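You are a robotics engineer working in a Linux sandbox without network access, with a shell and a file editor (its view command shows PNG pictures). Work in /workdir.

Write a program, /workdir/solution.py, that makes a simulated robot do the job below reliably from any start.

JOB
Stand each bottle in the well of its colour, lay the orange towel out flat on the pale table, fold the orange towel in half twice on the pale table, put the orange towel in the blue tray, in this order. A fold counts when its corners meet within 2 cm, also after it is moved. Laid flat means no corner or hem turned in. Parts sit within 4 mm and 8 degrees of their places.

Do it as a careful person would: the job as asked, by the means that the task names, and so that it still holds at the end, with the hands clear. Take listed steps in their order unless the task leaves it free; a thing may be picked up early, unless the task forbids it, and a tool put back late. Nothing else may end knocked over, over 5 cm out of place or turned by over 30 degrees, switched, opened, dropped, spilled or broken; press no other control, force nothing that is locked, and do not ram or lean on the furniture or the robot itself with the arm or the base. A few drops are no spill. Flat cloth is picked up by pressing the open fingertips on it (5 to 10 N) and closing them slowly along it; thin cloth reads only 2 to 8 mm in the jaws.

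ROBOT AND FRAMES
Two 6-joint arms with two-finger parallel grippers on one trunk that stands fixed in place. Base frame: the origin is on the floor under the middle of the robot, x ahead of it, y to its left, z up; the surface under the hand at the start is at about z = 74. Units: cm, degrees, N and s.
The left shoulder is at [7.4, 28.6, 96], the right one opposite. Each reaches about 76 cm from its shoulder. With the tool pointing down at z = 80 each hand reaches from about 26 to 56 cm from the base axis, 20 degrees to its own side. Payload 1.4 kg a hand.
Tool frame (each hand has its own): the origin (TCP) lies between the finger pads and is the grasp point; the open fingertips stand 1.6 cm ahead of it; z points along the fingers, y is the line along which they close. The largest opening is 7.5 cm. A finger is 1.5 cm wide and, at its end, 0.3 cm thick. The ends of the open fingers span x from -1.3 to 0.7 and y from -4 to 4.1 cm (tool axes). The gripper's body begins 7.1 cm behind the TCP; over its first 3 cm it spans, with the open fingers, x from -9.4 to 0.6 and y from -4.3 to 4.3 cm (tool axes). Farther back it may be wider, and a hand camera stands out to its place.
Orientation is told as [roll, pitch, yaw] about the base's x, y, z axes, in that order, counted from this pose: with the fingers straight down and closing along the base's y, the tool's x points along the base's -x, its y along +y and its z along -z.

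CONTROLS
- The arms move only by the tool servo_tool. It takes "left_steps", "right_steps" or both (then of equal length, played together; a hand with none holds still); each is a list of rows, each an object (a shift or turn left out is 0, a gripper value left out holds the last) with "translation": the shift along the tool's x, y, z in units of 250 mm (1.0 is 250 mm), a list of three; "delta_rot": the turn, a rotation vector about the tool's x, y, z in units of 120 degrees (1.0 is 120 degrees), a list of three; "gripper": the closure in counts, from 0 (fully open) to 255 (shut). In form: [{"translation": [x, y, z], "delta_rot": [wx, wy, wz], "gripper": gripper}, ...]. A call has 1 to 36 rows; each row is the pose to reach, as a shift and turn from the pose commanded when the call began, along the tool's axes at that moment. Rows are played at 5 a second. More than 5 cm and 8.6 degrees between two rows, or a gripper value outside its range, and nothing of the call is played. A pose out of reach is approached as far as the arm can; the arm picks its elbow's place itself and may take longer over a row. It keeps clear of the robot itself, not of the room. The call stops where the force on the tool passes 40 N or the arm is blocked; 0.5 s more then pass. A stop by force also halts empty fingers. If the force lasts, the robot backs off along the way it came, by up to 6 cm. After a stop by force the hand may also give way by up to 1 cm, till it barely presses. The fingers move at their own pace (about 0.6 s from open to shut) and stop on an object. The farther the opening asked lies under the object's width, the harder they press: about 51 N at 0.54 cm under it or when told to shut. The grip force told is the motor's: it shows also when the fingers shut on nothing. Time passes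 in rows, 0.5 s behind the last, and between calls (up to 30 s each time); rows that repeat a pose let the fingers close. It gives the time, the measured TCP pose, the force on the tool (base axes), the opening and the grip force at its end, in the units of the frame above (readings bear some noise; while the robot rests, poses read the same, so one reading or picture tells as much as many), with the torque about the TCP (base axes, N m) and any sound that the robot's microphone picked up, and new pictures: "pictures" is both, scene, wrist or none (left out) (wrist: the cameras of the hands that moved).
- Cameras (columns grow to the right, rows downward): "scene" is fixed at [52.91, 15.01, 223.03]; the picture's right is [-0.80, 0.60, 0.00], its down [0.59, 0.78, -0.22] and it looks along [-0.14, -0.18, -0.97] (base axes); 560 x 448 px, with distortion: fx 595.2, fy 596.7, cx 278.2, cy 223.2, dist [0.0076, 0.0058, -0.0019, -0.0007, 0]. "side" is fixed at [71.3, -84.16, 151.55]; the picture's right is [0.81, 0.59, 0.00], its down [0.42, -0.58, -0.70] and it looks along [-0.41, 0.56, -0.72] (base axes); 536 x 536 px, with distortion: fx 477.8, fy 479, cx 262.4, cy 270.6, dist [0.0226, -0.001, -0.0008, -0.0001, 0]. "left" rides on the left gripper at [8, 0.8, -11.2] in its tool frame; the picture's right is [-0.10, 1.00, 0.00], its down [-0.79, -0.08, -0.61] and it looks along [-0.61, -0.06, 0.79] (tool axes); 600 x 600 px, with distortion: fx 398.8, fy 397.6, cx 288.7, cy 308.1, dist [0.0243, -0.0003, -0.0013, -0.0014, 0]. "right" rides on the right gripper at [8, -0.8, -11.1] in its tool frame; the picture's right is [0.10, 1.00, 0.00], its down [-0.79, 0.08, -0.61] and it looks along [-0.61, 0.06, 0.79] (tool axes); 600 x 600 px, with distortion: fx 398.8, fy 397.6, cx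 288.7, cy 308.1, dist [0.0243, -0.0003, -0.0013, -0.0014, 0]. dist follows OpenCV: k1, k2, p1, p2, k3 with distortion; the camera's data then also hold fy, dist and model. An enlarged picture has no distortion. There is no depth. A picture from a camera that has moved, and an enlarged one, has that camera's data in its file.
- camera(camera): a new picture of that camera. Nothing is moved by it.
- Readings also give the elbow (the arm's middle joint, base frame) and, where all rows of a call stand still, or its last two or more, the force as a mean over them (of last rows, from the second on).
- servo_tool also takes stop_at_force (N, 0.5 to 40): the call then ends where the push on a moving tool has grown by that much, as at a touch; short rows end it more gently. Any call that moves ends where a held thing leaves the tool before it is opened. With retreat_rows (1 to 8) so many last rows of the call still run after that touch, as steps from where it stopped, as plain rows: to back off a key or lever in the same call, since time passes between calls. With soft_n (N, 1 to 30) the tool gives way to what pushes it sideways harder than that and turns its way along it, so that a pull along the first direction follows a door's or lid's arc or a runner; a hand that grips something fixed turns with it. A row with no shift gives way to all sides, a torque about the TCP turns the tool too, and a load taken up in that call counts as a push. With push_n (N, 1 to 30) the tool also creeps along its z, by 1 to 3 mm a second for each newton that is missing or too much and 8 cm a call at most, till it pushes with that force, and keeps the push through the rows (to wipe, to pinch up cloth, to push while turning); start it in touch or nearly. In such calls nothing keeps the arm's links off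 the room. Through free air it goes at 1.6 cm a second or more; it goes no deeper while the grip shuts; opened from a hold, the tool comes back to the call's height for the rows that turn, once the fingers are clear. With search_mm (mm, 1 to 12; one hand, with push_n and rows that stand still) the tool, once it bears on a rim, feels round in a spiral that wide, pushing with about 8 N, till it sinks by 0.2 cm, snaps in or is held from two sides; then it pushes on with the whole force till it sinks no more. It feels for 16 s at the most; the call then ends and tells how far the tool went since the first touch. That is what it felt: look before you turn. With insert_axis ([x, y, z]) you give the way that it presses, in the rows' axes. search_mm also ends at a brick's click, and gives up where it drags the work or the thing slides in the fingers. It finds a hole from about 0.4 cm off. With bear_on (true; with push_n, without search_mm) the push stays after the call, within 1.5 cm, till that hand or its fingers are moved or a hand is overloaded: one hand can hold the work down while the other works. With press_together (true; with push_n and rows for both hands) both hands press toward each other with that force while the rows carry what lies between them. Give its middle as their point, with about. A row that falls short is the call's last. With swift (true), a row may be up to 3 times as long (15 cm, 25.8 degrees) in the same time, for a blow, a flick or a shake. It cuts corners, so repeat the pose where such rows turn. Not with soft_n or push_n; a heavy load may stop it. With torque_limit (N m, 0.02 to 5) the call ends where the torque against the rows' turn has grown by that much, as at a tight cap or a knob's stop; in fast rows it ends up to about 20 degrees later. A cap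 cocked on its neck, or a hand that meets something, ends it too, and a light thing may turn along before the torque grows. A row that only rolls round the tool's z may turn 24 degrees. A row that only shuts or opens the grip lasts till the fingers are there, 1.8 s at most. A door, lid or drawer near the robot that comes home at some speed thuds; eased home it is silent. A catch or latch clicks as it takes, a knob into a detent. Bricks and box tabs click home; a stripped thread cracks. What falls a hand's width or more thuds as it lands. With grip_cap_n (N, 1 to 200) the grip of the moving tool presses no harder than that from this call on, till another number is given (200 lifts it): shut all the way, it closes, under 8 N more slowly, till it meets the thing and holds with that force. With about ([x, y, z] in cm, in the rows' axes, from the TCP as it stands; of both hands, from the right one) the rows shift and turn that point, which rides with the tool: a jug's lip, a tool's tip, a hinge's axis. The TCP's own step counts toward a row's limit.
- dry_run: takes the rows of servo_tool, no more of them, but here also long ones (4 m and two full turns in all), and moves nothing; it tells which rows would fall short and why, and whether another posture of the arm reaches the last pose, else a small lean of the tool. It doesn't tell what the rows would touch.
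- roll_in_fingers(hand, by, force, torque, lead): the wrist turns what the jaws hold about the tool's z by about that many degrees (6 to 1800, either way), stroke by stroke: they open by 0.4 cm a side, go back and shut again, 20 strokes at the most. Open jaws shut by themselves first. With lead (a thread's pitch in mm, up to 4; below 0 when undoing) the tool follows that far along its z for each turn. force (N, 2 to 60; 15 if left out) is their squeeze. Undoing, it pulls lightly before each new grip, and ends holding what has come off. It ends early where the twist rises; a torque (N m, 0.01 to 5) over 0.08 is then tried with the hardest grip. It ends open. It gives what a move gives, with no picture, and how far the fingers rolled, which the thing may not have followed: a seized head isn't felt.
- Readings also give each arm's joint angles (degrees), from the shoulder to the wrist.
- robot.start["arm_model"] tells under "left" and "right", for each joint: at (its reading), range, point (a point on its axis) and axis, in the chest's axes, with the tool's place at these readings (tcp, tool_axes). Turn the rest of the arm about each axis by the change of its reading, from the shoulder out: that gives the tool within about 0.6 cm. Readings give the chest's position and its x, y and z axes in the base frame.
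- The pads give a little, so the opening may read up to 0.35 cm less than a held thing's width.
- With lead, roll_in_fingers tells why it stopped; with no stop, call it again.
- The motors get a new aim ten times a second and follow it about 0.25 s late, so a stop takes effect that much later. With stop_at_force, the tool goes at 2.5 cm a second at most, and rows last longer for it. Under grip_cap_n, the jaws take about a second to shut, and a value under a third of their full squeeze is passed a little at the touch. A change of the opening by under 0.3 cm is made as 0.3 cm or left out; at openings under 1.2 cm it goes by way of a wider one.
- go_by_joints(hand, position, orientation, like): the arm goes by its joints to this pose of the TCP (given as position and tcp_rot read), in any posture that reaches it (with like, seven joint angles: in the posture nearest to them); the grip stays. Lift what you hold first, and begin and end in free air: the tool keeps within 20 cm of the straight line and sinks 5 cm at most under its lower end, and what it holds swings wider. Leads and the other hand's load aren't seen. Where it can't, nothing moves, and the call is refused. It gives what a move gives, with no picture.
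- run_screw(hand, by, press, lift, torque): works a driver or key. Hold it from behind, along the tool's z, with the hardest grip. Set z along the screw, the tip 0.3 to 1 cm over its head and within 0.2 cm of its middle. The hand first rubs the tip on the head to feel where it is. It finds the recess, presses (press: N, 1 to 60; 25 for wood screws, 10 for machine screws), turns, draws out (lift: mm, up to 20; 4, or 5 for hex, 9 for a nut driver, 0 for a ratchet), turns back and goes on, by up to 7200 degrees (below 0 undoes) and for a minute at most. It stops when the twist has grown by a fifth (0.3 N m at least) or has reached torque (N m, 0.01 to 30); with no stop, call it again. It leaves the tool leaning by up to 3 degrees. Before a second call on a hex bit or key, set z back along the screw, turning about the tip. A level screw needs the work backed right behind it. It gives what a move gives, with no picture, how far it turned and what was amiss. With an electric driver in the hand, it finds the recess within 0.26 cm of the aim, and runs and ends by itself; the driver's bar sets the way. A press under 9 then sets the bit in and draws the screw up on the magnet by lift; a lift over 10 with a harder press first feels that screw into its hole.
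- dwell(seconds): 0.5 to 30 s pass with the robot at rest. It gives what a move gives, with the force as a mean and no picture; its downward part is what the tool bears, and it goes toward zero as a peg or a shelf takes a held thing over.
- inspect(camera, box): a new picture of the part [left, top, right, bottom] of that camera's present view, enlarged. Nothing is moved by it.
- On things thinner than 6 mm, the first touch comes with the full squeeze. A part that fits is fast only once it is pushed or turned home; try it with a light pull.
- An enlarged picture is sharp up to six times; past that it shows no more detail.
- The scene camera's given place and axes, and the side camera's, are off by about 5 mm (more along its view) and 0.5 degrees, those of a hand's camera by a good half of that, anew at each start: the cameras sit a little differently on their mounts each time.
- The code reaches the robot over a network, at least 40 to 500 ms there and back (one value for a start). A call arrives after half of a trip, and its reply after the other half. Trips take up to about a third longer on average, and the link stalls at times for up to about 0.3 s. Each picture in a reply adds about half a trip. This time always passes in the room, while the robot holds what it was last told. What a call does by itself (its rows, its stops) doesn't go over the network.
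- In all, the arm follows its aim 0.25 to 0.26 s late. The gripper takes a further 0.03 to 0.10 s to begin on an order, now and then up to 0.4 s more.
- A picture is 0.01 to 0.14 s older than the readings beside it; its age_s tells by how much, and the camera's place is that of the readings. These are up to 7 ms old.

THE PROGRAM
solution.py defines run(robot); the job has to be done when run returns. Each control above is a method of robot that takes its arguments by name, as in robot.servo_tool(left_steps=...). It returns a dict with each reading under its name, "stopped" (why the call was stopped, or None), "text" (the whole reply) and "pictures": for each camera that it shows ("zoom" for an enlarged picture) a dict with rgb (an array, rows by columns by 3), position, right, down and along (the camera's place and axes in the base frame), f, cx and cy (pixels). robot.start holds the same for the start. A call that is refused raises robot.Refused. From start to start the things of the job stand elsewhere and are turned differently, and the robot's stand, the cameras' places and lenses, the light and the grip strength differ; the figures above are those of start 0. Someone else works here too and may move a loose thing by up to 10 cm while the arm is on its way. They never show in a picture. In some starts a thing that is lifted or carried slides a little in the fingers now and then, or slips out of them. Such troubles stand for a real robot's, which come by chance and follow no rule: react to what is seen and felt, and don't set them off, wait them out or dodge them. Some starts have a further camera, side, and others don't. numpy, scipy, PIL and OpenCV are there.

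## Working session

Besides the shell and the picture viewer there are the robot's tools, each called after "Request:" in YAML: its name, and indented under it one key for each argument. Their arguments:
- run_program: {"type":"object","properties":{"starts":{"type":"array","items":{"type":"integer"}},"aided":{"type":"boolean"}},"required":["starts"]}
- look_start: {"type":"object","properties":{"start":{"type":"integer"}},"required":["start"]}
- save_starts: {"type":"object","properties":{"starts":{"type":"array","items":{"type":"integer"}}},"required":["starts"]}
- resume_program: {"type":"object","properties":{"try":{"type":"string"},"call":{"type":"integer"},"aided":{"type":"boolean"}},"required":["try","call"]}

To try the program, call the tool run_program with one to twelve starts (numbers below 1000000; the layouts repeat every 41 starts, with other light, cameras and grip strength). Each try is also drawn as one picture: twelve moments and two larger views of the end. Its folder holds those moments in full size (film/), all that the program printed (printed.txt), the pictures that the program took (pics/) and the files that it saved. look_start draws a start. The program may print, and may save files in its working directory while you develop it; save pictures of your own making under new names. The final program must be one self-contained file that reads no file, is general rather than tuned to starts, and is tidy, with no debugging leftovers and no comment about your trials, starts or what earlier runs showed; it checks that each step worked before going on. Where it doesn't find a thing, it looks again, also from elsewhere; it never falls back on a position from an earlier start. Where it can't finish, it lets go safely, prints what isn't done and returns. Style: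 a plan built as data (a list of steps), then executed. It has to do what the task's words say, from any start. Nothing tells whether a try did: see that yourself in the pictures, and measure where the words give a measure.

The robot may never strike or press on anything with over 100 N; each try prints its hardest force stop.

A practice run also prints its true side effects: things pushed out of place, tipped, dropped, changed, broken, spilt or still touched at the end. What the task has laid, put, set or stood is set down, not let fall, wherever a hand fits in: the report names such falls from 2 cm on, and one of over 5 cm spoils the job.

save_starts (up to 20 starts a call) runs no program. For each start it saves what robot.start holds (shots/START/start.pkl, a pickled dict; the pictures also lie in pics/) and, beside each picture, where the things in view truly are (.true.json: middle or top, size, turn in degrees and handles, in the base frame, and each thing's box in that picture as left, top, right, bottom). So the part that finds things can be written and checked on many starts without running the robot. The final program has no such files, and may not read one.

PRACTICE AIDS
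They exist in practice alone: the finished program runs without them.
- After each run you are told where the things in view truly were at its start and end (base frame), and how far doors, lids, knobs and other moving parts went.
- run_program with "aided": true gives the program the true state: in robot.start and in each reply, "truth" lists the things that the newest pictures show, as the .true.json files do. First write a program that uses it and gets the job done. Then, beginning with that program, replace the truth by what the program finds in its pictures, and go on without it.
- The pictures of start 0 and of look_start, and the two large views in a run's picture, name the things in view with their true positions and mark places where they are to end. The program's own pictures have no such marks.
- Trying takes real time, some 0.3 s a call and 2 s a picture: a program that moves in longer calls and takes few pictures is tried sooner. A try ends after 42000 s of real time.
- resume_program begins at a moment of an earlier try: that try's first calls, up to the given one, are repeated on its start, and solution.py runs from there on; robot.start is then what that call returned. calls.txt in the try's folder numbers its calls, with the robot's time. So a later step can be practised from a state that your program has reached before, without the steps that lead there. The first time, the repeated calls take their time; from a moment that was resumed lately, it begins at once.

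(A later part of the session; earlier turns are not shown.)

```bash
cd /workdir; sed -n 140,164p runs/091_start105/log.txt | cut -c1-280; cat src/p2_reach.py
```

```text
[93 150s] bottle green [27.66 17.52 75.45] [-0.99  0.1   0.  ]
[93 150s] STEP stand each bottle in its well 5
[93 150s] STAND red 1.24 left [ 0.74 -0.   -0.67] 5.0 [35.  15.  74.9] True
[94 157s]    mv l tip [40.32 32.77 89.51] err [-0.21 -0.21  0.14] 0.18 F [-1.   0.2  1.4] w 5.02   
[95 159s]    mv l tip [40.54 33.11 78.66] err [-0.    0.14  0.24] 0.28 F [ 0.4 -0.4  2.4] w 5.02   
[96 159s] pieces red [0.02] 0
[96 159s] before grip red [0.05 0.14 0.  ]
[97 161s]    mv l tip [40.54 33.18 74.97] err [-0.06  0.05  0.04] 0.3 F [ 0.5 -0.1  2.1] w 5.02   
[98 163s]    mv l tip [40.58 33.24 74.95] err [-0.02  0.11  0.02] 0.36 F [ 0.2 -0.5 -0.2] w 2.73 {'grip_cap_n': 40}  
[99 165s]    mv l tip [40.08 33.   89.14] err [-0.5  -0.13 -0.23] 0.52 F [ 0.  -0.5 -2.1] w 2.73   
[100 170s]    mv l tip [35.63 15.52 89.39] err [0.35 0.07 0.04] 0.51 F [-0.7  1.1 -0.7] w 0.0  stopped in row 18 (left hand): the held thing left the tool; the commanded pose is now the measured one ['heard: thud']
[101 175s]    mv l tip [39.91 32.99 89.03] err [-0.17 -0.02 -0.1 ] 0.5 F [-0.1  0.  -0.2] w 0.0   ['heard: thud, thud']
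[101 175s] TROUBLE stopped in row 18 (left hand): the held thing left the tool; the commanded pose is now the measured one 
[102 176s]    mv l tip [39.94 32.99 89.05] err [-0.14 -0.01 -0.09] 0.24 F [ 0.6  0.3 -0.1] w 3.9 {'grip_cap_n': 200}  
[102 176s]    mv r tip [ 45.51 -57.61  92.85] err [ 0.09 -0.01 -0.04] 0.48 F [-0.9  0.6 -0.8] w 3.9 {'grip_cap_n': 200}  
[103 179s]    mv l tip [18.96  7.54 97.94] err [-0.04  0.07 -0.09] 0.14 F [-0.2  0.9 -1.2] w 3.9   
[105 179s] holder score 2.84
[105 179s] holder fit 1740 1766 0.11 [-0.11 -0.06 -0.    0.    0.01 -0.33]
[106 179s] board [37.63 13.93 74.  ] 85.67
[106 179s] pieces blue [0.08] 0
[106 179s] bottle blue [30.98 37.75 75.45] [0.8 0.6 0. ]
[106 179s] pieces green [0.04, 0.09] 1
[106 179s] bottle green [27.6  17.55 75.45] [-0.99  0.11  0.  ]
[107 186s]    mv l tip [ 30.71  23.55 102.95] err [ 0.06  0.15 -0.17] 0.33 F [ 2.1 -0.3  1.3] w 3.9   
[109 189s]    mv l tip [ 22.38  10.33 102.85] err [-0.01 -0.12 -0.27] 0.36 F [ 0.  1. -1.] w 3.9   
# ---------------------------------------------------------------- reaching past things

# berth is the further room that a hand's bulk leaves, as its shape is known less well than the fingers'.
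Box = namedtuple("Box", "pose half rounding berth", defaults=[0.0])


def ball(centre, radius):
    return Box(Pose(centre, np.eye(3)), np.zeros(3), radius)


def box_distance(box, points):
    over = np.abs(local(box.pose, points)) - box.half
    return norm(np.maximum(over, 0)) + np.minimum(over.max(-1), 0) - box.rounding


# The plate that bears the arms, the mast between them, and the unseen corner behind the left one.
OWN_BODY = [Box(frame([0, 0, 82.5], 0), np.array([16.7, 60, 3.7]), 0),
            Box(frame([-6, 0, 125], 0), np.array([4, 3, 40]), 2),
            Box(frame([-20, 46, 120], 0), np.array([20, 6, 30]), 0)]
ARM_RADIUS = 4.6
# Distance from the fingertip, and the finger's breadth and thickness there.
FINGER_SHAPE = [(0.15, 1.5, 0.3), (1, 1.9, 0.45), (2, 2.4, 0.7), (3, 3.5, 1), (4, 4.8, 1.4),
                (5.5, 7, 2.2)]
# Balls (x, y, z, radius) for the gripper's body, its motor, the wrist and the camera.
HAND_BULK = ([(x, y, -7.4, 1.5) for x in (-0.8, -4.4, -8) for y in (-3.1, 0, 3.1)]
             + [(-4.4, 0, -11.5, 3.3), (*WRIST, 3.5), (4, 0, -11.5, 1.5), (8.9, 0, -12.3, 2.3)])
# A few large balls for the room that the hands leave each other.
HAND_ROOM = [(0, 0, -1, 3.5), (-4.8, 0, -7.5, 8.3), (*WRIST, 4), (8.9, 0, -12.3, 4.2)]


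def hand_balls(opening=None):
    """Balls that stand for a hand; without an opening, for shut fingers and only coarsely."""
    if opening is None:
        return [(0, 0, 0.6, 1), (-1, 0, -3, 2.2)] + HAND_BULK
    return [(0.7 - thick / 2 - share * (broad - thick), side * (opening + thick) / 2,
             FINGERTIP[2] - back, thick / 2) for back, broad, thick in FINGER_SHAPE
            for share in (0, 0.5, 1) for side in (-1, 1)] + HAND_BULK


def arm_balls(hand, poses, balls):
    """Centres and radii of a hand's balls in these poses, and of seven more for the forearm."""
    balls = np.array(balls, float)
    elbow, end, motor, _ = skeleton(hand, inverse(hand, poses))
    centres = poses.p[..., None, :] + balls[:, :3] @ np.swapaxes(poses.R, -1, -2)
    return (np.concatenate([centres, motor[..., None, :], np.linspace(end, elbow, 6, axis=-2)], -2),
            np.r_[balls[:, 3], [3.8] * 7])


def clearance(hand, poses, obstacles, opening=None, other=None):
    """For each pose, the least gap to the table, the obstacles, the robot and the other hand."""
    centres, radii = arm_balls(hand, poses, hand_balls(opening))
    bulk = np.arange(len(radii), 0, -1) <= 7 + len(HAND_BULK)
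    gaps = [box_distance(box, centres) - radii - box.berth * bulk for box in OWN_BODY + obstacles]
    gaps.append((centres[..., 2] - TABLE_Z - radii)[..., bulk])
    near = centres[..., :-7, :] - shoulder(hand)
    for link in (centres[..., -1:, :] - shoulder(hand), -10 * UP):
        share = np.clip((near * link).sum(-1) / (link * link).sum(-1), 0, 1)
        gaps.append(norm(near - share[..., None] * link) - ARM_RADIUS - radii[:-7])
    if other is not None:
        centres, radii = arm_balls(hand, poses, HAND_ROOM)
        others, sizes = arm_balls(opposite(hand), other, HAND_ROOM)
        gaps.append((norm(centres[..., None, :] - others) - sizes).min(-1) - radii)
    return np.min([gap.min(-1) for gap in gaps], axis=0)


def opposite(hand):
    return "right" if hand == "left" else "left"


def tightness(gap):
    return np.where(gap > 0.15, 5 * np.clip(1 - gap / 2.5, 0, 1) ** 2, np.inf)


def awkwardness(rig, hand, poses, obstacles, opening=None, other=None):
    """A cost for each pose that rises near obstacles and the joints' ends, to infinity."""
    slack = rig.arms[hand].slack(poses) - 2 * rig.declined
    if rig.declined:
        obstacles = obstacles + [OWN_BODY[0]._replace(rounding=1.5 + 0.7 * rig.declined)]
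    cost = np.where(slack > 1.5, 4 * np.clip(1 - slack / 14, 0, 1) ** 2, np.inf)
    fit = np.isfinite(cost)
    if fit.any():
        cost[fit] += tightness(clearance(hand, chosen(poses, fit), obstacles, opening, other))
    return cost


def swing(hand, a, b, count):
    """Waypoints from pose a to pose b, with all joints turning evenly."""
    return [forward(hand, q)
            for q in np.linspace(inverse(hand, a), inverse(hand, b), count + 1)[1:]]


def route(rig, hand, goal, obstacles):
    """Six waypoints that take a raised hand to a raised goal, clear of the obstacles."""
    arm = rig.arms[hand]
    straight = arm.between(arm.aim, goal, np.arange(1, 7) / 6)
    ends = inverse(hand, stacked([arm.aim, goal]))
    ways = [swing(hand, arm.aim, goal, 6), [chosen(straight, k) for k in range(6)]]
    for facing in (-20 * HANDS[hand], ends[:, 0].mean()):
        ahead = forward(hand, [facing, 12, 96, 62, 0, ends[:, 5].mean()])
        ways.append(swing(hand, arm.aim, ahead, 3) + swing(hand, ahead, goal, 3))

    def risk(way):
        poses = stacked([pose for a, b in zip([arm.aim] + way, way) for pose in swing(hand, a, b, 2)])
        room = np.minimum(clearance(hand, poses, obstacles, arm.opening),
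                          3 + poses.p[:, 2] - min(arm.aim.p[2], goal.p[2], TRAVEL_Z + 3))
        return round(np.sum(np.maximum(1.5 - room, 0) ** 3))

    return min(ways, key=risk)


def approach(rig, goals, obstacles, **options):
    """Take raised hands to raised goals: together, or else one after the other, or else back again."""
    def ways(hands):
        return {hand: route(rig, hand, goals[hand], obstacles) for hand in hands}

    def astray(hand):
        return norm(rig.arms[hand].pose.p - goals[hand].p) > 2

    starts = {hand: rig.arms[hand].aim for hand in goals}
    stopped = rig.move(ways(goals), **options)
    if stopped == OUT_OF_REACH:
        for hand in (*goals, *goals):
            stopped = rig.move(ways([hand]), **options)
    for hand in filter(astray, goals):
        stopped = stopped or rig.move({hand: [goals[hand]]}, **options)
    if stopped or any(map(astray, goals)):
        for hand, start in starts.items():
            rig.move({hand: route(rig, hand, start, obstacles)})
        raise Trouble(stopped or "the arms are in each other's way")


def descend(rig, hand, goal, tolerance):
    """Ease a hand straight down to its goal."""
    above = rig.arms[hand].pose.p[2] - goal.p[2]
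    if above > 2:
        rig.go(hand, *(shifted(goal, z * UP) for z in (0.6 * above, 1.2, 0)))
    rig.settle(hand, goal, tolerance)


def raise_hands(rig, obstacles, hands=tuple(HANDS)):
    """Draw low hands up to the height at which they pass over everything."""
    ways = {}
    for hand in hands:
        arm = rig.arms[hand]
        if arm.joints[3] < FOREARM_BEND:
            rig.bend_elbow(hand)
        rise = TRAVEL_Z - placed(arm.aim, FINGERTIP)[2]
        if rise > 1:
            shift = at_height(combinations((-6, -3, 0, 3, 6), (-6, -3, 0, 3, 6)).T, rise)
            turns = np.tile(arm.aim.R, (len(shift), 1, 1))
            cost = norm(shift[:, :2]) + sum(np.minimum(awkwardness(
                rig, hand, Pose(arm.aim.p + share * shift, turns), obstacles, arm.opening), 30)
                for share in (0.3, 0.6, 1))
            ways[hand] = [shifted(arm.aim, shift[cost.argmin()])]
    if ways and rig.move(ways):
        for hand, way in ways.items():
            rig.move({hand: way})


# Joint angles that hold an arm folded back, over the robot's own plate or stretched out aside.
# The first ones make way best.
RESTING = {"left": [(-6, -55, 135, -60, 0, 0)] + [(facing, -3, 103, 70, 0, 0) for facing in (-60, -85)],
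           "right": [(facing, -3, 103, 70, 0, 0) for facing in (-50, -90, -115)] + [(-35, 38, 62, 60, 0, 0)]}


def make_way(rig, hand, obstacles):
    """Rest a raised hand on its own side, unless it is there already."""
    if HANDS[hand] * rig.arms[hand].pose.p[1] < 25:
        approach(rig, {hand: forward(hand, RESTING[hand][0])}, obstacles)


def hidden_by(hand, pose, eye, points):
    """Which points an arm in this pose hides from the eye."""
    centres, radii = arm_balls(hand, pose, hand_balls())
    centres = np.vstack([centres, np.linspace(centres[-1], shoulder(hand), 6)]) - eye
    widths = np.arcsin(np.minimum((np.r_[radii, [ARM_RADIUS] * 6] + 1.5) / norm(centres), 1))
    return (unit(points - eye) @ unit(centres).T > np.cos(widths)).any(-1)


def behind_arms(rig, points):
    return np.any([hidden_by(hand, arm.pose, rig.scene.pose.p, points)
                   for hand, arm in rig.arms.items()], axis=0)


def clear_view(rig, points, obstacles, hands=tuple(HANDS)):
    """Rest those arms that hide any of these points from the scene camera; they must be raised."""
    ways = {}
    for hand in hands:
        now = inverse(hand, rig.arms[hand].aim)
        best = min([now] + RESTING[hand], key=lambda q: 1e-4 * np.abs(now - q).max()
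                   + hidden_by(hand, forward(hand, q), rig.scene.pose.p, points).mean())
        if best is not now:
            ways[hand] = route(rig, hand, forward(hand, best), obstacles)
    if ways:
        rig.travel(ways)
```

```bash
cd /workdir; wc src/p*.py; cat src/p1_base.py
```

```text
   522   2404  20636 src/p1_base.py
   197   1203   9107 src/p2_reach.py
   150    964   7574 src/p3_calibrate.py
   349   2168  17688 src/p4_see.py
   391   2061  18710 src/p5_bottles.py
   143    914   7291 src/p6_towel_see.py
   208   1358  10458 src/p7_cloth.py
   748   5104  40015 src/p8_towel.py
   112    658   5581 src/p9_job.py
    23     45   1395 src/pat.py
     7     11    130 src/pv.py
  2850  16890 138585 total
"""Stand five bottles in their wells, then flatten, fold and put away a towel.

All lengths are in cm and all angles in degrees, in the robot's base frame.
The arms are first calibrated against the scene camera, using the grain of the table.
run() then builds the plan as a list of steps and carries it out, checking each step.
"""
import contextlib
import itertools
from collections import Counter, namedtuple
from functools import partial
from operator import itemgetter

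import cv2
import numpy as np
from scipy.ndimage import gaussian_filter1d, minimum_filter1d
from scipy.optimize import least_squares, linear_sum_assignment
from scipy.spatial.transform import Rotation

TABLE_Z = 74.0
UP = np.array([0.0, 0.0, 1.0])
HANDS = {"left": 1, "right": -1}
FINGERS_DOWN = np.diag([-1.0, 1.0, -1.0])
FULL_OPENING = 7.5
FINGERTIP = np.array([-0.1, 0.0, 1.6])
WRIST = np.array([-4.4, 0.0, -16.63])
UPPER_ARM, FOREARM, FOREARM_BEND, WRIST_LINK = 26.4, 25.224, 13.76, 7.4
JOINT_RANGE = np.array([[-140, 140], [-88, 118], [20, 175], [-88, 88], [-88, 88], [-118, 118]])
# The wrist follows only while it is bent by no more than this beyond the elbow.
WRIST_OVER_ELBOW = 39.0
# An elbow that is straighter than this may snap through under a load.
SAFE_ELBOW = 29.0
TRAVEL_Z = 88.0

Pose = namedtuple("Pose", "p R")


class Trouble(Exception):
    """An attempt did not go as planned."""


# ---------------------------------------------------------------- geometry

def turn(axes, degrees):
    return Rotation.from_euler(axes, degrees, degrees=True).as_matrix()


def turn_by(vector):
    turns = Rotation.from_rotvec(np.reshape(vector, (-1, 3)), degrees=True)
    return turns.as_matrix().reshape(*np.shape(vector), 3)


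def turn_vector(matrix):
    return Rotation.from_matrix(matrix).as_rotvec(degrees=True)


def norm(v):
    return np.linalg.norm(v, axis=-1)


def unit(v):
    return np.asarray(v, float) / np.maximum(norm(v), 1e-9)[..., None]


def heading(degrees):
    a = np.radians(degrees)
    return np.stack([np.cos(a), np.sin(a), 0 * a], -1)


def bearing(v):
    return np.degrees(np.arctan2(v[..., 1], v[..., 0]))


def wrapped(degrees):
    return (degrees + 180) % 360 - 180


def at_height(p, z):
    p = np.asarray(p, float)
    return np.stack([p[..., 0], p[..., 1], 0 * p[..., 0] + z], -1)


def attitude(yaw, lean=0.0, side=0.0):
    """Axes of a tool turned by yaw, whose fingers lean toward yaw and to the left of that."""
    yaw, lean, side = np.broadcast_arrays(yaw, lean, side)
    return (turn_by(yaw[..., None] * UP) @ turn_by(np.stack([side, -lean, 0 * yaw], -1))
            @ FINGERS_DOWN)


def yaw_of(R):
    M = R @ FINGERS_DOWN
    return np.degrees(np.arctan2(M[..., 1, 0] - M[..., 0, 1], M[..., 0, 0] + M[..., 1, 1]))


def combinations(*values):
    return np.array(list(itertools.product(*values)), float).T


def tip_pose(tip, R):
    return Pose(np.asarray(tip, float) - R @ FINGERTIP, R)


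def frame(origin, facing):
    return Pose(np.asarray(origin, float), turn("z", facing))


def shifted(pose, by):
    return Pose(pose.p + by, pose.R)


def placed(pose, points):
    return pose.p + np.asarray(points, float) @ pose.R.T


def chosen(poses, index):
    return Pose(poses.p[index], poses.R[index])


def stacked(poses):
    return Pose(*map(np.array, zip(*poses)))


def local(pose, points):
    return (points - pose.p) @ pose.R


def circle(radius, z=0.0, count=24):
    return radius * heading(np.arange(count) * 360 / count) + z * UP


def rectangle(length, width):
    return np.array([[1, 1, 0], [-1, 1, 0], [-1, -1, 0], [1, -1, 0]]) * [length / 2, width / 2, 0]


# ---------------------------------------------------------------- arm model

def shoulder(hand):
    return np.array([6.0, 30.0 * HANDS[hand], 96.0])


def skeleton(hand, q):
    """The elbow, the forearm's end, the wrist's motor and the tool's pose at joint angles q."""
    pitch = q[..., 1] + q[..., 2] + q[..., 3] - 180
    out = heading(q[..., 0])

    def link(length, degrees):
        a = np.radians(degrees)[..., None]
        return length * (np.sin(a) * out + np.cos(a) * UP)

    elbow = shoulder(hand) + 2 * out + link(UPPER_ARM, q[..., 1])
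    end = elbow + link(FOREARM, q[..., 1] + q[..., 2] - FOREARM_BEND)
    wrist = end - link(WRIST_LINK, pitch)
    R = (turn_by(q[..., :1] * UP) @ turn_by(np.multiply.outer(pitch, [0, 1, 0]))
         @ turn_by(q[..., 4:5] * [1, 0, 0]) @ turn_by(q[..., 5:] * UP) @ FINGERS_DOWN)
    return elbow, end, wrist + link(6.3, pitch + 90), Pose(wrist - R @ WRIST, R)


def forward(hand, q):
    return skeleton(hand, np.asarray(q, float))[3]


def inverse(hand, pose):
    """Joint angles for a pose; one that is too far away gives a straight elbow."""
    w = pose.p + pose.R @ WRIST - shoulder(hand)
    swing = bearing(w)
    M = turn_by(-swing[..., None] * UP) @ pose.R @ FINGERS_DOWN
    pitch = np.arctan2(M[..., 0, 2], M[..., 2, 2])
    tilt = -np.arcsin(np.clip(M[..., 1, 2], -1, 1))
    roll = np.arctan2(M[..., 1, 0], M[..., 1, 1])
    r = norm(w[..., :2]) + WRIST_LINK * np.sin(pitch) - 2
    z = w[..., 2] + WRIST_LINK * np.cos(pitch)
    cosine = (r * r + z * z - UPPER_ARM ** 2 - FOREARM ** 2) / (2 * UPPER_ARM * FOREARM)
    bend = np.arccos(np.clip(cosine, -1, 1))
    lift = np.arctan2(r, z) - np.arctan2(FOREARM * np.sin(bend), UPPER_ARM + FOREARM * np.cos(bend))
    bend = bend + np.radians(FOREARM_BEND)
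    return np.degrees(np.stack(
        [np.radians(swing), lift, bend, np.pi + pitch - lift - bend, tilt, roll], -1))


def joint_slack(q):
    """Degrees left before the first joint comes to its end; below 0 is out of reach."""
    return np.minimum(np.minimum(q - JOINT_RANGE[:, 0], JOINT_RANGE[:, 1] - q).min(-1),
                      WRIST_OVER_ELBOW + q[..., 2] - q[..., 3])


def joint_errors(q, errors):
    """True minus read joint angles: six zero offsets, and the sag of four joints."""
    lift, fore, pitch, tilt = np.radians(
        [q[..., 1], q[..., 1] + q[..., 2] - FOREARM_BEND, q[..., 1:4].sum(-1) - 180, q[..., 4]])
    lever = np.sin(fore) - 0.35 * np.sin(pitch)
    load = np.stack([0 * lift, (np.sin(lift) + lever) / 2, lever, -np.sin(pitch),
                     -np.sin(tilt) * np.cos(pitch), 0 * lift], -1)
    return errors[:6] + load * np.r_[0, errors[6:10], 0]


# Six joint offsets, four sags, and the shift and turn of the hand camera on its mount.
USUAL_ERRORS = np.r_[np.zeros(6), 0, 0.45, 0.55, 0.13, np.zeros(6)]
ERROR_SPREAD = np.r_[1.2, 0.7, 0.9, 2, 2, 2, [0.25] * 4, [0.22] * 3, [0.25] * 3]


class Arm:
    """One arm: converts between true poses and those that its motors read and are told."""

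    def __init__(self, hand, reading):
        self.hand = hand
        self.errors, self.joints = USUAL_ERRORS, None
        self.take(reading)
        self.told = self.read
        view = View.of(reading["pictures"][hand])
        self.mount = Pose(local(self.read, view.pose.p), self.read.R.T @ view.pose.R)
        self.camera = View(view.rgb, view.K, self.mount)

    def take(self, reading):
        self.read = Pose(np.array(reading[self.hand + "_position"], float),
                         turn("xyz", reading[self.hand + "_tcp_rot"]) @ FINGERS_DOWN)
        self.joints = reading.get(self.hand + "_joint angles", self.joints)
        self.opening = reading[self.hand + "_grip_width"]
        self.force = np.array(reading[self.hand + "_force"], float)

    def truly(self, pose, errors=None):
        q = inverse(self.hand, pose)
        return forward(self.hand, q + joint_errors(q, self.errors if errors is None else errors))

    def joints_for(self, pose):
        q = inverse(self.hand, pose)
        return q - joint_errors(q, self.errors)

    def slack(self, pose):
        return joint_slack(self.joints_for(pose))

    def command(self, pose):
        """The pose to tell the motors so that the tool truly comes to this one, or nearest."""
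        q = self.joints_for(pose)
        bend = max(0, SAFE_ELBOW - q[2], (q[3] - q[2] - WRIST_OVER_ELBOW) / 1.5)
        q[1:4] += [-bend / 2, bend, -bend / 2]
        return forward(self.hand, np.clip(q, *(JOINT_RANGE + [0.3, -0.3]).T))

    def camera_pose(self, read, errors):
        tool = self.truly(read, errors)
        return Pose(tool.p + tool.R @ (self.mount.p + errors[10:13]),
                    tool.R @ turn_by(errors[13:16]) @ self.mount.R)

    @property
    def pose(self):
        return self.truly(self.read)

    @property
    def aim(self):
        return self.truly(self.told)

    @property
    def tip(self):
        return placed(self.pose, FINGERTIP)

    def between(self, a, b, fractions):
        """Poses on the way from a to b: straight where the joints allow it."""
        t = np.asarray(fractions)[:, None]
        line = a.p + t * (b.p - a.p)
        straight = Pose(line, a.R @ turn_by(t * turn_vector(a.R.T @ b.R)))
        qa, qb = inverse(self.hand, a), inverse(self.hand, b)
        swung = forward(self.hand, qa + t * (qb - qa))
        least = min(0.2, joint_slack(qa), joint_slack(qb)) - 0.1
        for way in (straight, Pose(line, swung.R)):
            if joint_slack(inverse(self.hand, way)).min() >= least:
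                return way
        return swung


# ---------------------------------------------------------------- pictures

class Grid:
    """A level raster: its rows run along x and its columns along y."""

    def __init__(self, low, high, step):
        self.low, self.step = np.array(low[:2], float), step
        self.shape = tuple(np.ceil((np.array(high[:2]) - self.low) / step).astype(int))

    @classmethod
    def around(cls, centre, radius, step):
        return cls(np.asarray(centre) - radius, np.asarray(centre) + radius, step)

    def point(self, cells, z=TABLE_Z):
        return at_height(self.low + self.step * np.asarray(cells, float), z)

    def points(self, z=TABLE_Z):
        return self.point(np.moveaxis(np.indices(self.shape), 0, -1), z)

    def corners(self, z=TABLE_Z):
        return self.point(np.array([[0, 0], [0, 1], [1, 1], [1, 0]]) * self.shape, z)

    def pixel(self, points):
        return ((np.asarray(points)[..., :2] - self.low) / self.step)[..., ::-1]


class View:
    """A picture freed of distortion, with the pose of its camera."""

    def __init__(self, rgb, K, pose):
        self.rgb, self.K, self.pose = rgb, K, pose
        self.balance = np.ones(3)

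    @classmethod
    def of(cls, picture):
        K = np.array([[picture["f"], 0, picture["cx"]],
                      [0, picture.get("fy", picture["f"]), picture["cy"]], [0, 0, 1]], float)
        rgb = np.ascontiguousarray(picture["rgb"], np.uint8)
        if picture.get("dist") is not None:
            rgb = cv2.undistort(rgb, K, np.array(picture["dist"], float))
        axes = np.array([picture[k] for k in ("right", "down", "along")], float).T
        return cls(rgb, K, Pose(np.array(picture["position"], float), axes))

    def pixel(self, points):
        seen = local(self.pose, np.asarray(points, float)) @ self.K.T
        return seen[..., :2] / np.maximum(seen[..., 2:], 1e-3)

    def ray(self, pixels):
        return at_height(pixels, 1) @ np.linalg.inv(self.K).T @ self.pose.R.T

    def point(self, pixels, z):
        ray = self.ray(pixels)
        return self.pose.p + ray * (z - self.pose.p[2]) / np.minimum(ray[..., 2:], -1e-3)

    def table_points(self):
        return self.point(np.indices(self.rgb.shape[1::-1]).T, TABLE_Z)

    def shows(self, points, border=0):
        px = self.pixel(points)
        return np.all((px >= border) & (px < np.array(self.rgb.shape[1::-1]) - 1 - border), -1)

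    def from_above(self, image, grid, z=TABLE_Z):
        """The image, as it falls on a grid at height z."""
        H = self.K @ self.pose.R.T @ np.c_[[0, grid.step, 0], [grid.step, 0, 0],
                                           grid.point([0, 0], z) - self.pose.p]
        flat = cv2.warpPerspective(image, H, grid.shape[::-1],
                                   flags=cv2.INTER_LINEAR | cv2.WARP_INVERSE_MAP)
        rows, columns = np.ogrid[:grid.shape[0], :grid.shape[1]]
        flat[H[2, 0] * columns + H[2, 1] * rows + H[2, 2] < 1] = 0
        return flat


def sample(image, pixels):
    pixels = np.asarray(pixels, np.float32)
    flat = pixels.reshape(-1, pixels.shape[-2] if pixels.ndim > 1 else 1, 2)
    values = cv2.remap(np.asarray(image, np.float32), flat, None, cv2.INTER_LINEAR)
    return values.reshape(pixels.shape[:-1] + image.shape[2:])


def blurred(image, sigma):
    return cv2.GaussianBlur(np.asarray(image, np.float32), (0, 0), sigma)


def morph(mask, operation, radius):
    disc = cv2.getStructuringElement(cv2.MORPH_ELLIPSE, (2 * radius + 1,) * 2)
    return cv2.morphologyEx(mask.astype(np.uint8), operation, disc) > 0


def hull_mask(shape, pixels):
    mask = np.zeros(shape[:2], np.uint8)
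    corners = np.round(np.clip(pixels, -9000, 9000)).astype(np.int32).reshape(-1, 2)
    return cv2.fillConvexPoly(mask, cv2.convexHull(corners), 1) > 0


def patches(mask, least=1):
    """The connected parts of a mask with at least so many pixels, the largest first."""
    count, labels, stats, _ = cv2.connectedComponentsWithStats(mask.astype(np.uint8))
    areas = stats[:, cv2.CC_STAT_AREA]
    return [labels == k for k in 1 + np.argsort(-areas[1:count])[:12] if areas[k] >= least]


# ---------------------------------------------------------------- the robot

OUT_OF_REACH = "out of reach"


class Rig:
    """The robot's controls in terms of true poses and calibrated views."""

    def __init__(self, robot):
        self.robot, self.time = robot, robot.start["time"]
        self.arms = {hand: Arm(hand, robot.start) for hand in HANDS}
        self.scene = View.of(robot.start["pictures"]["scene"])
        self.balance = {camera: np.ones(3) for camera in ("scene", *HANDS)}
        # How often in a row the robot has declined a pose that the arm model allows.
        self.declined = 0

    def call(self, control, **arguments):
        try:
            reply = getattr(self.robot, control)(**arguments)
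        except self.robot.Refused as refusal:
            raise Trouble(f"{control} was refused: {refusal}") from None
        self.time = reply.get("time", self.time)
        for arm in self.arms.values():
            if arm.hand + "_position" in reply:
                arm.take(reply)
        return reply

    def look(self, points):
        """An enlarged scene picture that takes in these points."""
        px = self.scene.pixel(points)
        size = np.array(self.scene.rgb.shape[1::-1])
        span = size * np.clip((np.ptp(px, axis=0) / size).max(), 1 / 6, 1)
        corner = np.clip((px.min(0) + px.max(0) - span) / 2, 0, size - span)
        if span[0] > 0.9 * size[0]:
            picture = self.call("camera", camera="scene")["pictures"]["scene"]
        else:
            box = [int(v) for v in (*corner, *(corner + span))]
            picture = self.call("inspect", camera="scene", box=box)["pictures"]["zoom"]
        view = View.of(picture)
        view.pose, view.balance = self.scene.pose, self.balance["scene"]
        dbg_view(self, view, "scene")  #dbg
        return view

    def look_around(self, centre, radius):
        return self.look(centre + circle(radius))

    def hand_view(self, hand):
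        view = View.of(self.call("camera", camera=hand)["pictures"][hand])
        arm = self.arms[hand]
        view.pose, view.balance = arm.camera_pose(arm.read, arm.errors), self.balance[hand]
        dbg_view(self, view, hand)  #dbg
        return view

    def commands(self, ways, speed):
        """For each hand, the poses to tell it row by row so that it passes its waypoints."""
        rows = {hand: [] for hand in ways}
        now = {hand: self.arms[hand].told for hand in ways}

        def told(hand, goal, count):
            arm = self.arms[hand]
            return arm.between(now[hand], arm.command(goal), np.linspace(0, 1, count + 1))

        def excess(leg):
            angles = norm(turn_vector(leg.R[:-1].transpose(0, 2, 1) @ leg.R[1:]))
            return max(norm(np.diff(leg.p, axis=0)).max() / min(speed / 5, 4.8), angles.max() / 8.3)

        for goals in zip(*ways.values()):
            count = 12
            for attempt in range(6):
                legs = [told(hand, goal, count) for hand, goal in zip(ways, goals)]
                worst = max(map(excess, legs))
                if attempt and worst <= 1:
                    break
                count = max(1, int(np.ceil(count * worst)))
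            for hand, leg in zip(ways, legs):
                rows[hand] += [Pose(p, R) for p, R in zip(leg.p[1:], leg.R[1:])]
                now[hand] = rows[hand][-1]
        return rows

    def steps(self, hand, poses, openings=None):
        origin = self.arms[hand].told
        steps = [{"translation": (local(origin, pose.p) / 25).tolist(),
                  "delta_rot": (turn_vector(origin.R.T @ pose.R) / 120).tolist()} for pose in poses]
        for step, opening in zip(steps, [] if openings is None else openings):
            step["gripper"] = int(round(255 * np.clip(1 - opening / FULL_OPENING, 0, 1)))
        return steps

    def move(self, ways, speed=23.0, opening=None, rest=0, loaded=False, **options):
        """Lead hands through their waypoints together; gives the reason if that was cut short.

        opening is one width for all rows, or a list of widths for the first rows.
        loaded tells that the hands press or pull, and so may rest away from their aim.
        """
        rows = self.commands(ways, speed)
        count = max(len(next(iter(rows.values()))), np.size(opening)) + rest
        rows = {hand: poses + poses[-1:] * (count - len(poses)) for hand, poses in rows.items()}
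        if opening is not None:
            opening = np.pad(np.atleast_1d(opening), (0, count), "edge")
        for first in range(0, count, 36):
            part = slice(first, first + 36)
            widths = None if opening is None else opening[part]
            steps = {hand + "_steps": self.steps(hand, rows[hand][part], widths) for hand in rows}
            reply = self.call("servo_tool", **steps, **options)
            stopped = OUT_OF_REACH if OUT_OF_REACH in reply["text"] else reply["stopped"]
            for hand in rows:
                arm, goal = self.arms[hand], rows[hand][part][-1]
                if norm(arm.read.p - goal.p) > 1.5 and not (stopped or loaded or options):
                    self.call("dwell", seconds=0.8)
                dbg_move(self, hand, goal, reply, options)  #dbg
                missed = (norm(arm.read.p - goal.p) > 0.45
                          or norm(turn_vector(goal.R.T @ arm.read.R)) > 1.5)
                unturned = norm(turn_vector(goal.R.T @ arm.told.R)) < 1
                if stopped or "push_n" in options or missed and not loaded:
                    arm.told = Pose(arm.read.p, goal.R if options and unturned else arm.read.R)
                else:
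                    arm.told = goal
            if stopped:
                return stopped
        return None

    def travel(self, ways, **options):
        """A move that has to run to its end."""
        stopped = self.move(ways, **options)
        if stopped:
            raise Trouble(stopped)

    def go(self, hand, *poses, **options):
        self.travel({hand: poses}, **options)

    def settle(self, hand, goal, tolerance):
        """Make up for what friction and sag leave between a hand and its goal, short of a touch."""
        arm = self.arms[hand]
        for _ in range(4):
            miss, twist = goal.p - arm.pose.p, turn_vector(goal.R @ arm.pose.R.T)
            there = norm(miss * [1, 1, 0.5]) < tolerance and norm(twist) < 12 * tolerance
            if there or miss[2] < -0.25 and arm.force[2] > 5:
                break
            self.go(hand, Pose(arm.aim.p + 0.8 * miss, turn_by(0.6 * twist) @ arm.aim.R))

    def set_jaws(self, hands, opening, **options):
        return self.move({hand: [self.arms[hand].aim] for hand in hands}, opening=opening,
                         **options)

    def bend_elbow(self, hand):
        """Bring back an elbow that has snapped through, and the hand with it, up and inward."""
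        arm = self.arms[hand]
        goal = arm.command(shifted(arm.pose, 9 * UP + 7 * unit((shoulder(hand) - arm.read.p) * [1, 1, 0])))
        angles = Rotation.from_matrix(goal.R @ FINGERS_DOWN).as_euler("xyz", degrees=True)
        with contextlib.suppress(Trouble):
            self.call("go_by_joints", hand=hand, position=goal.p.tolist(), orientation=angles.tolist(),
                      like=[*arm.joints[:3], 60, *arm.joints[4:]])
        arm.told = arm.read
```

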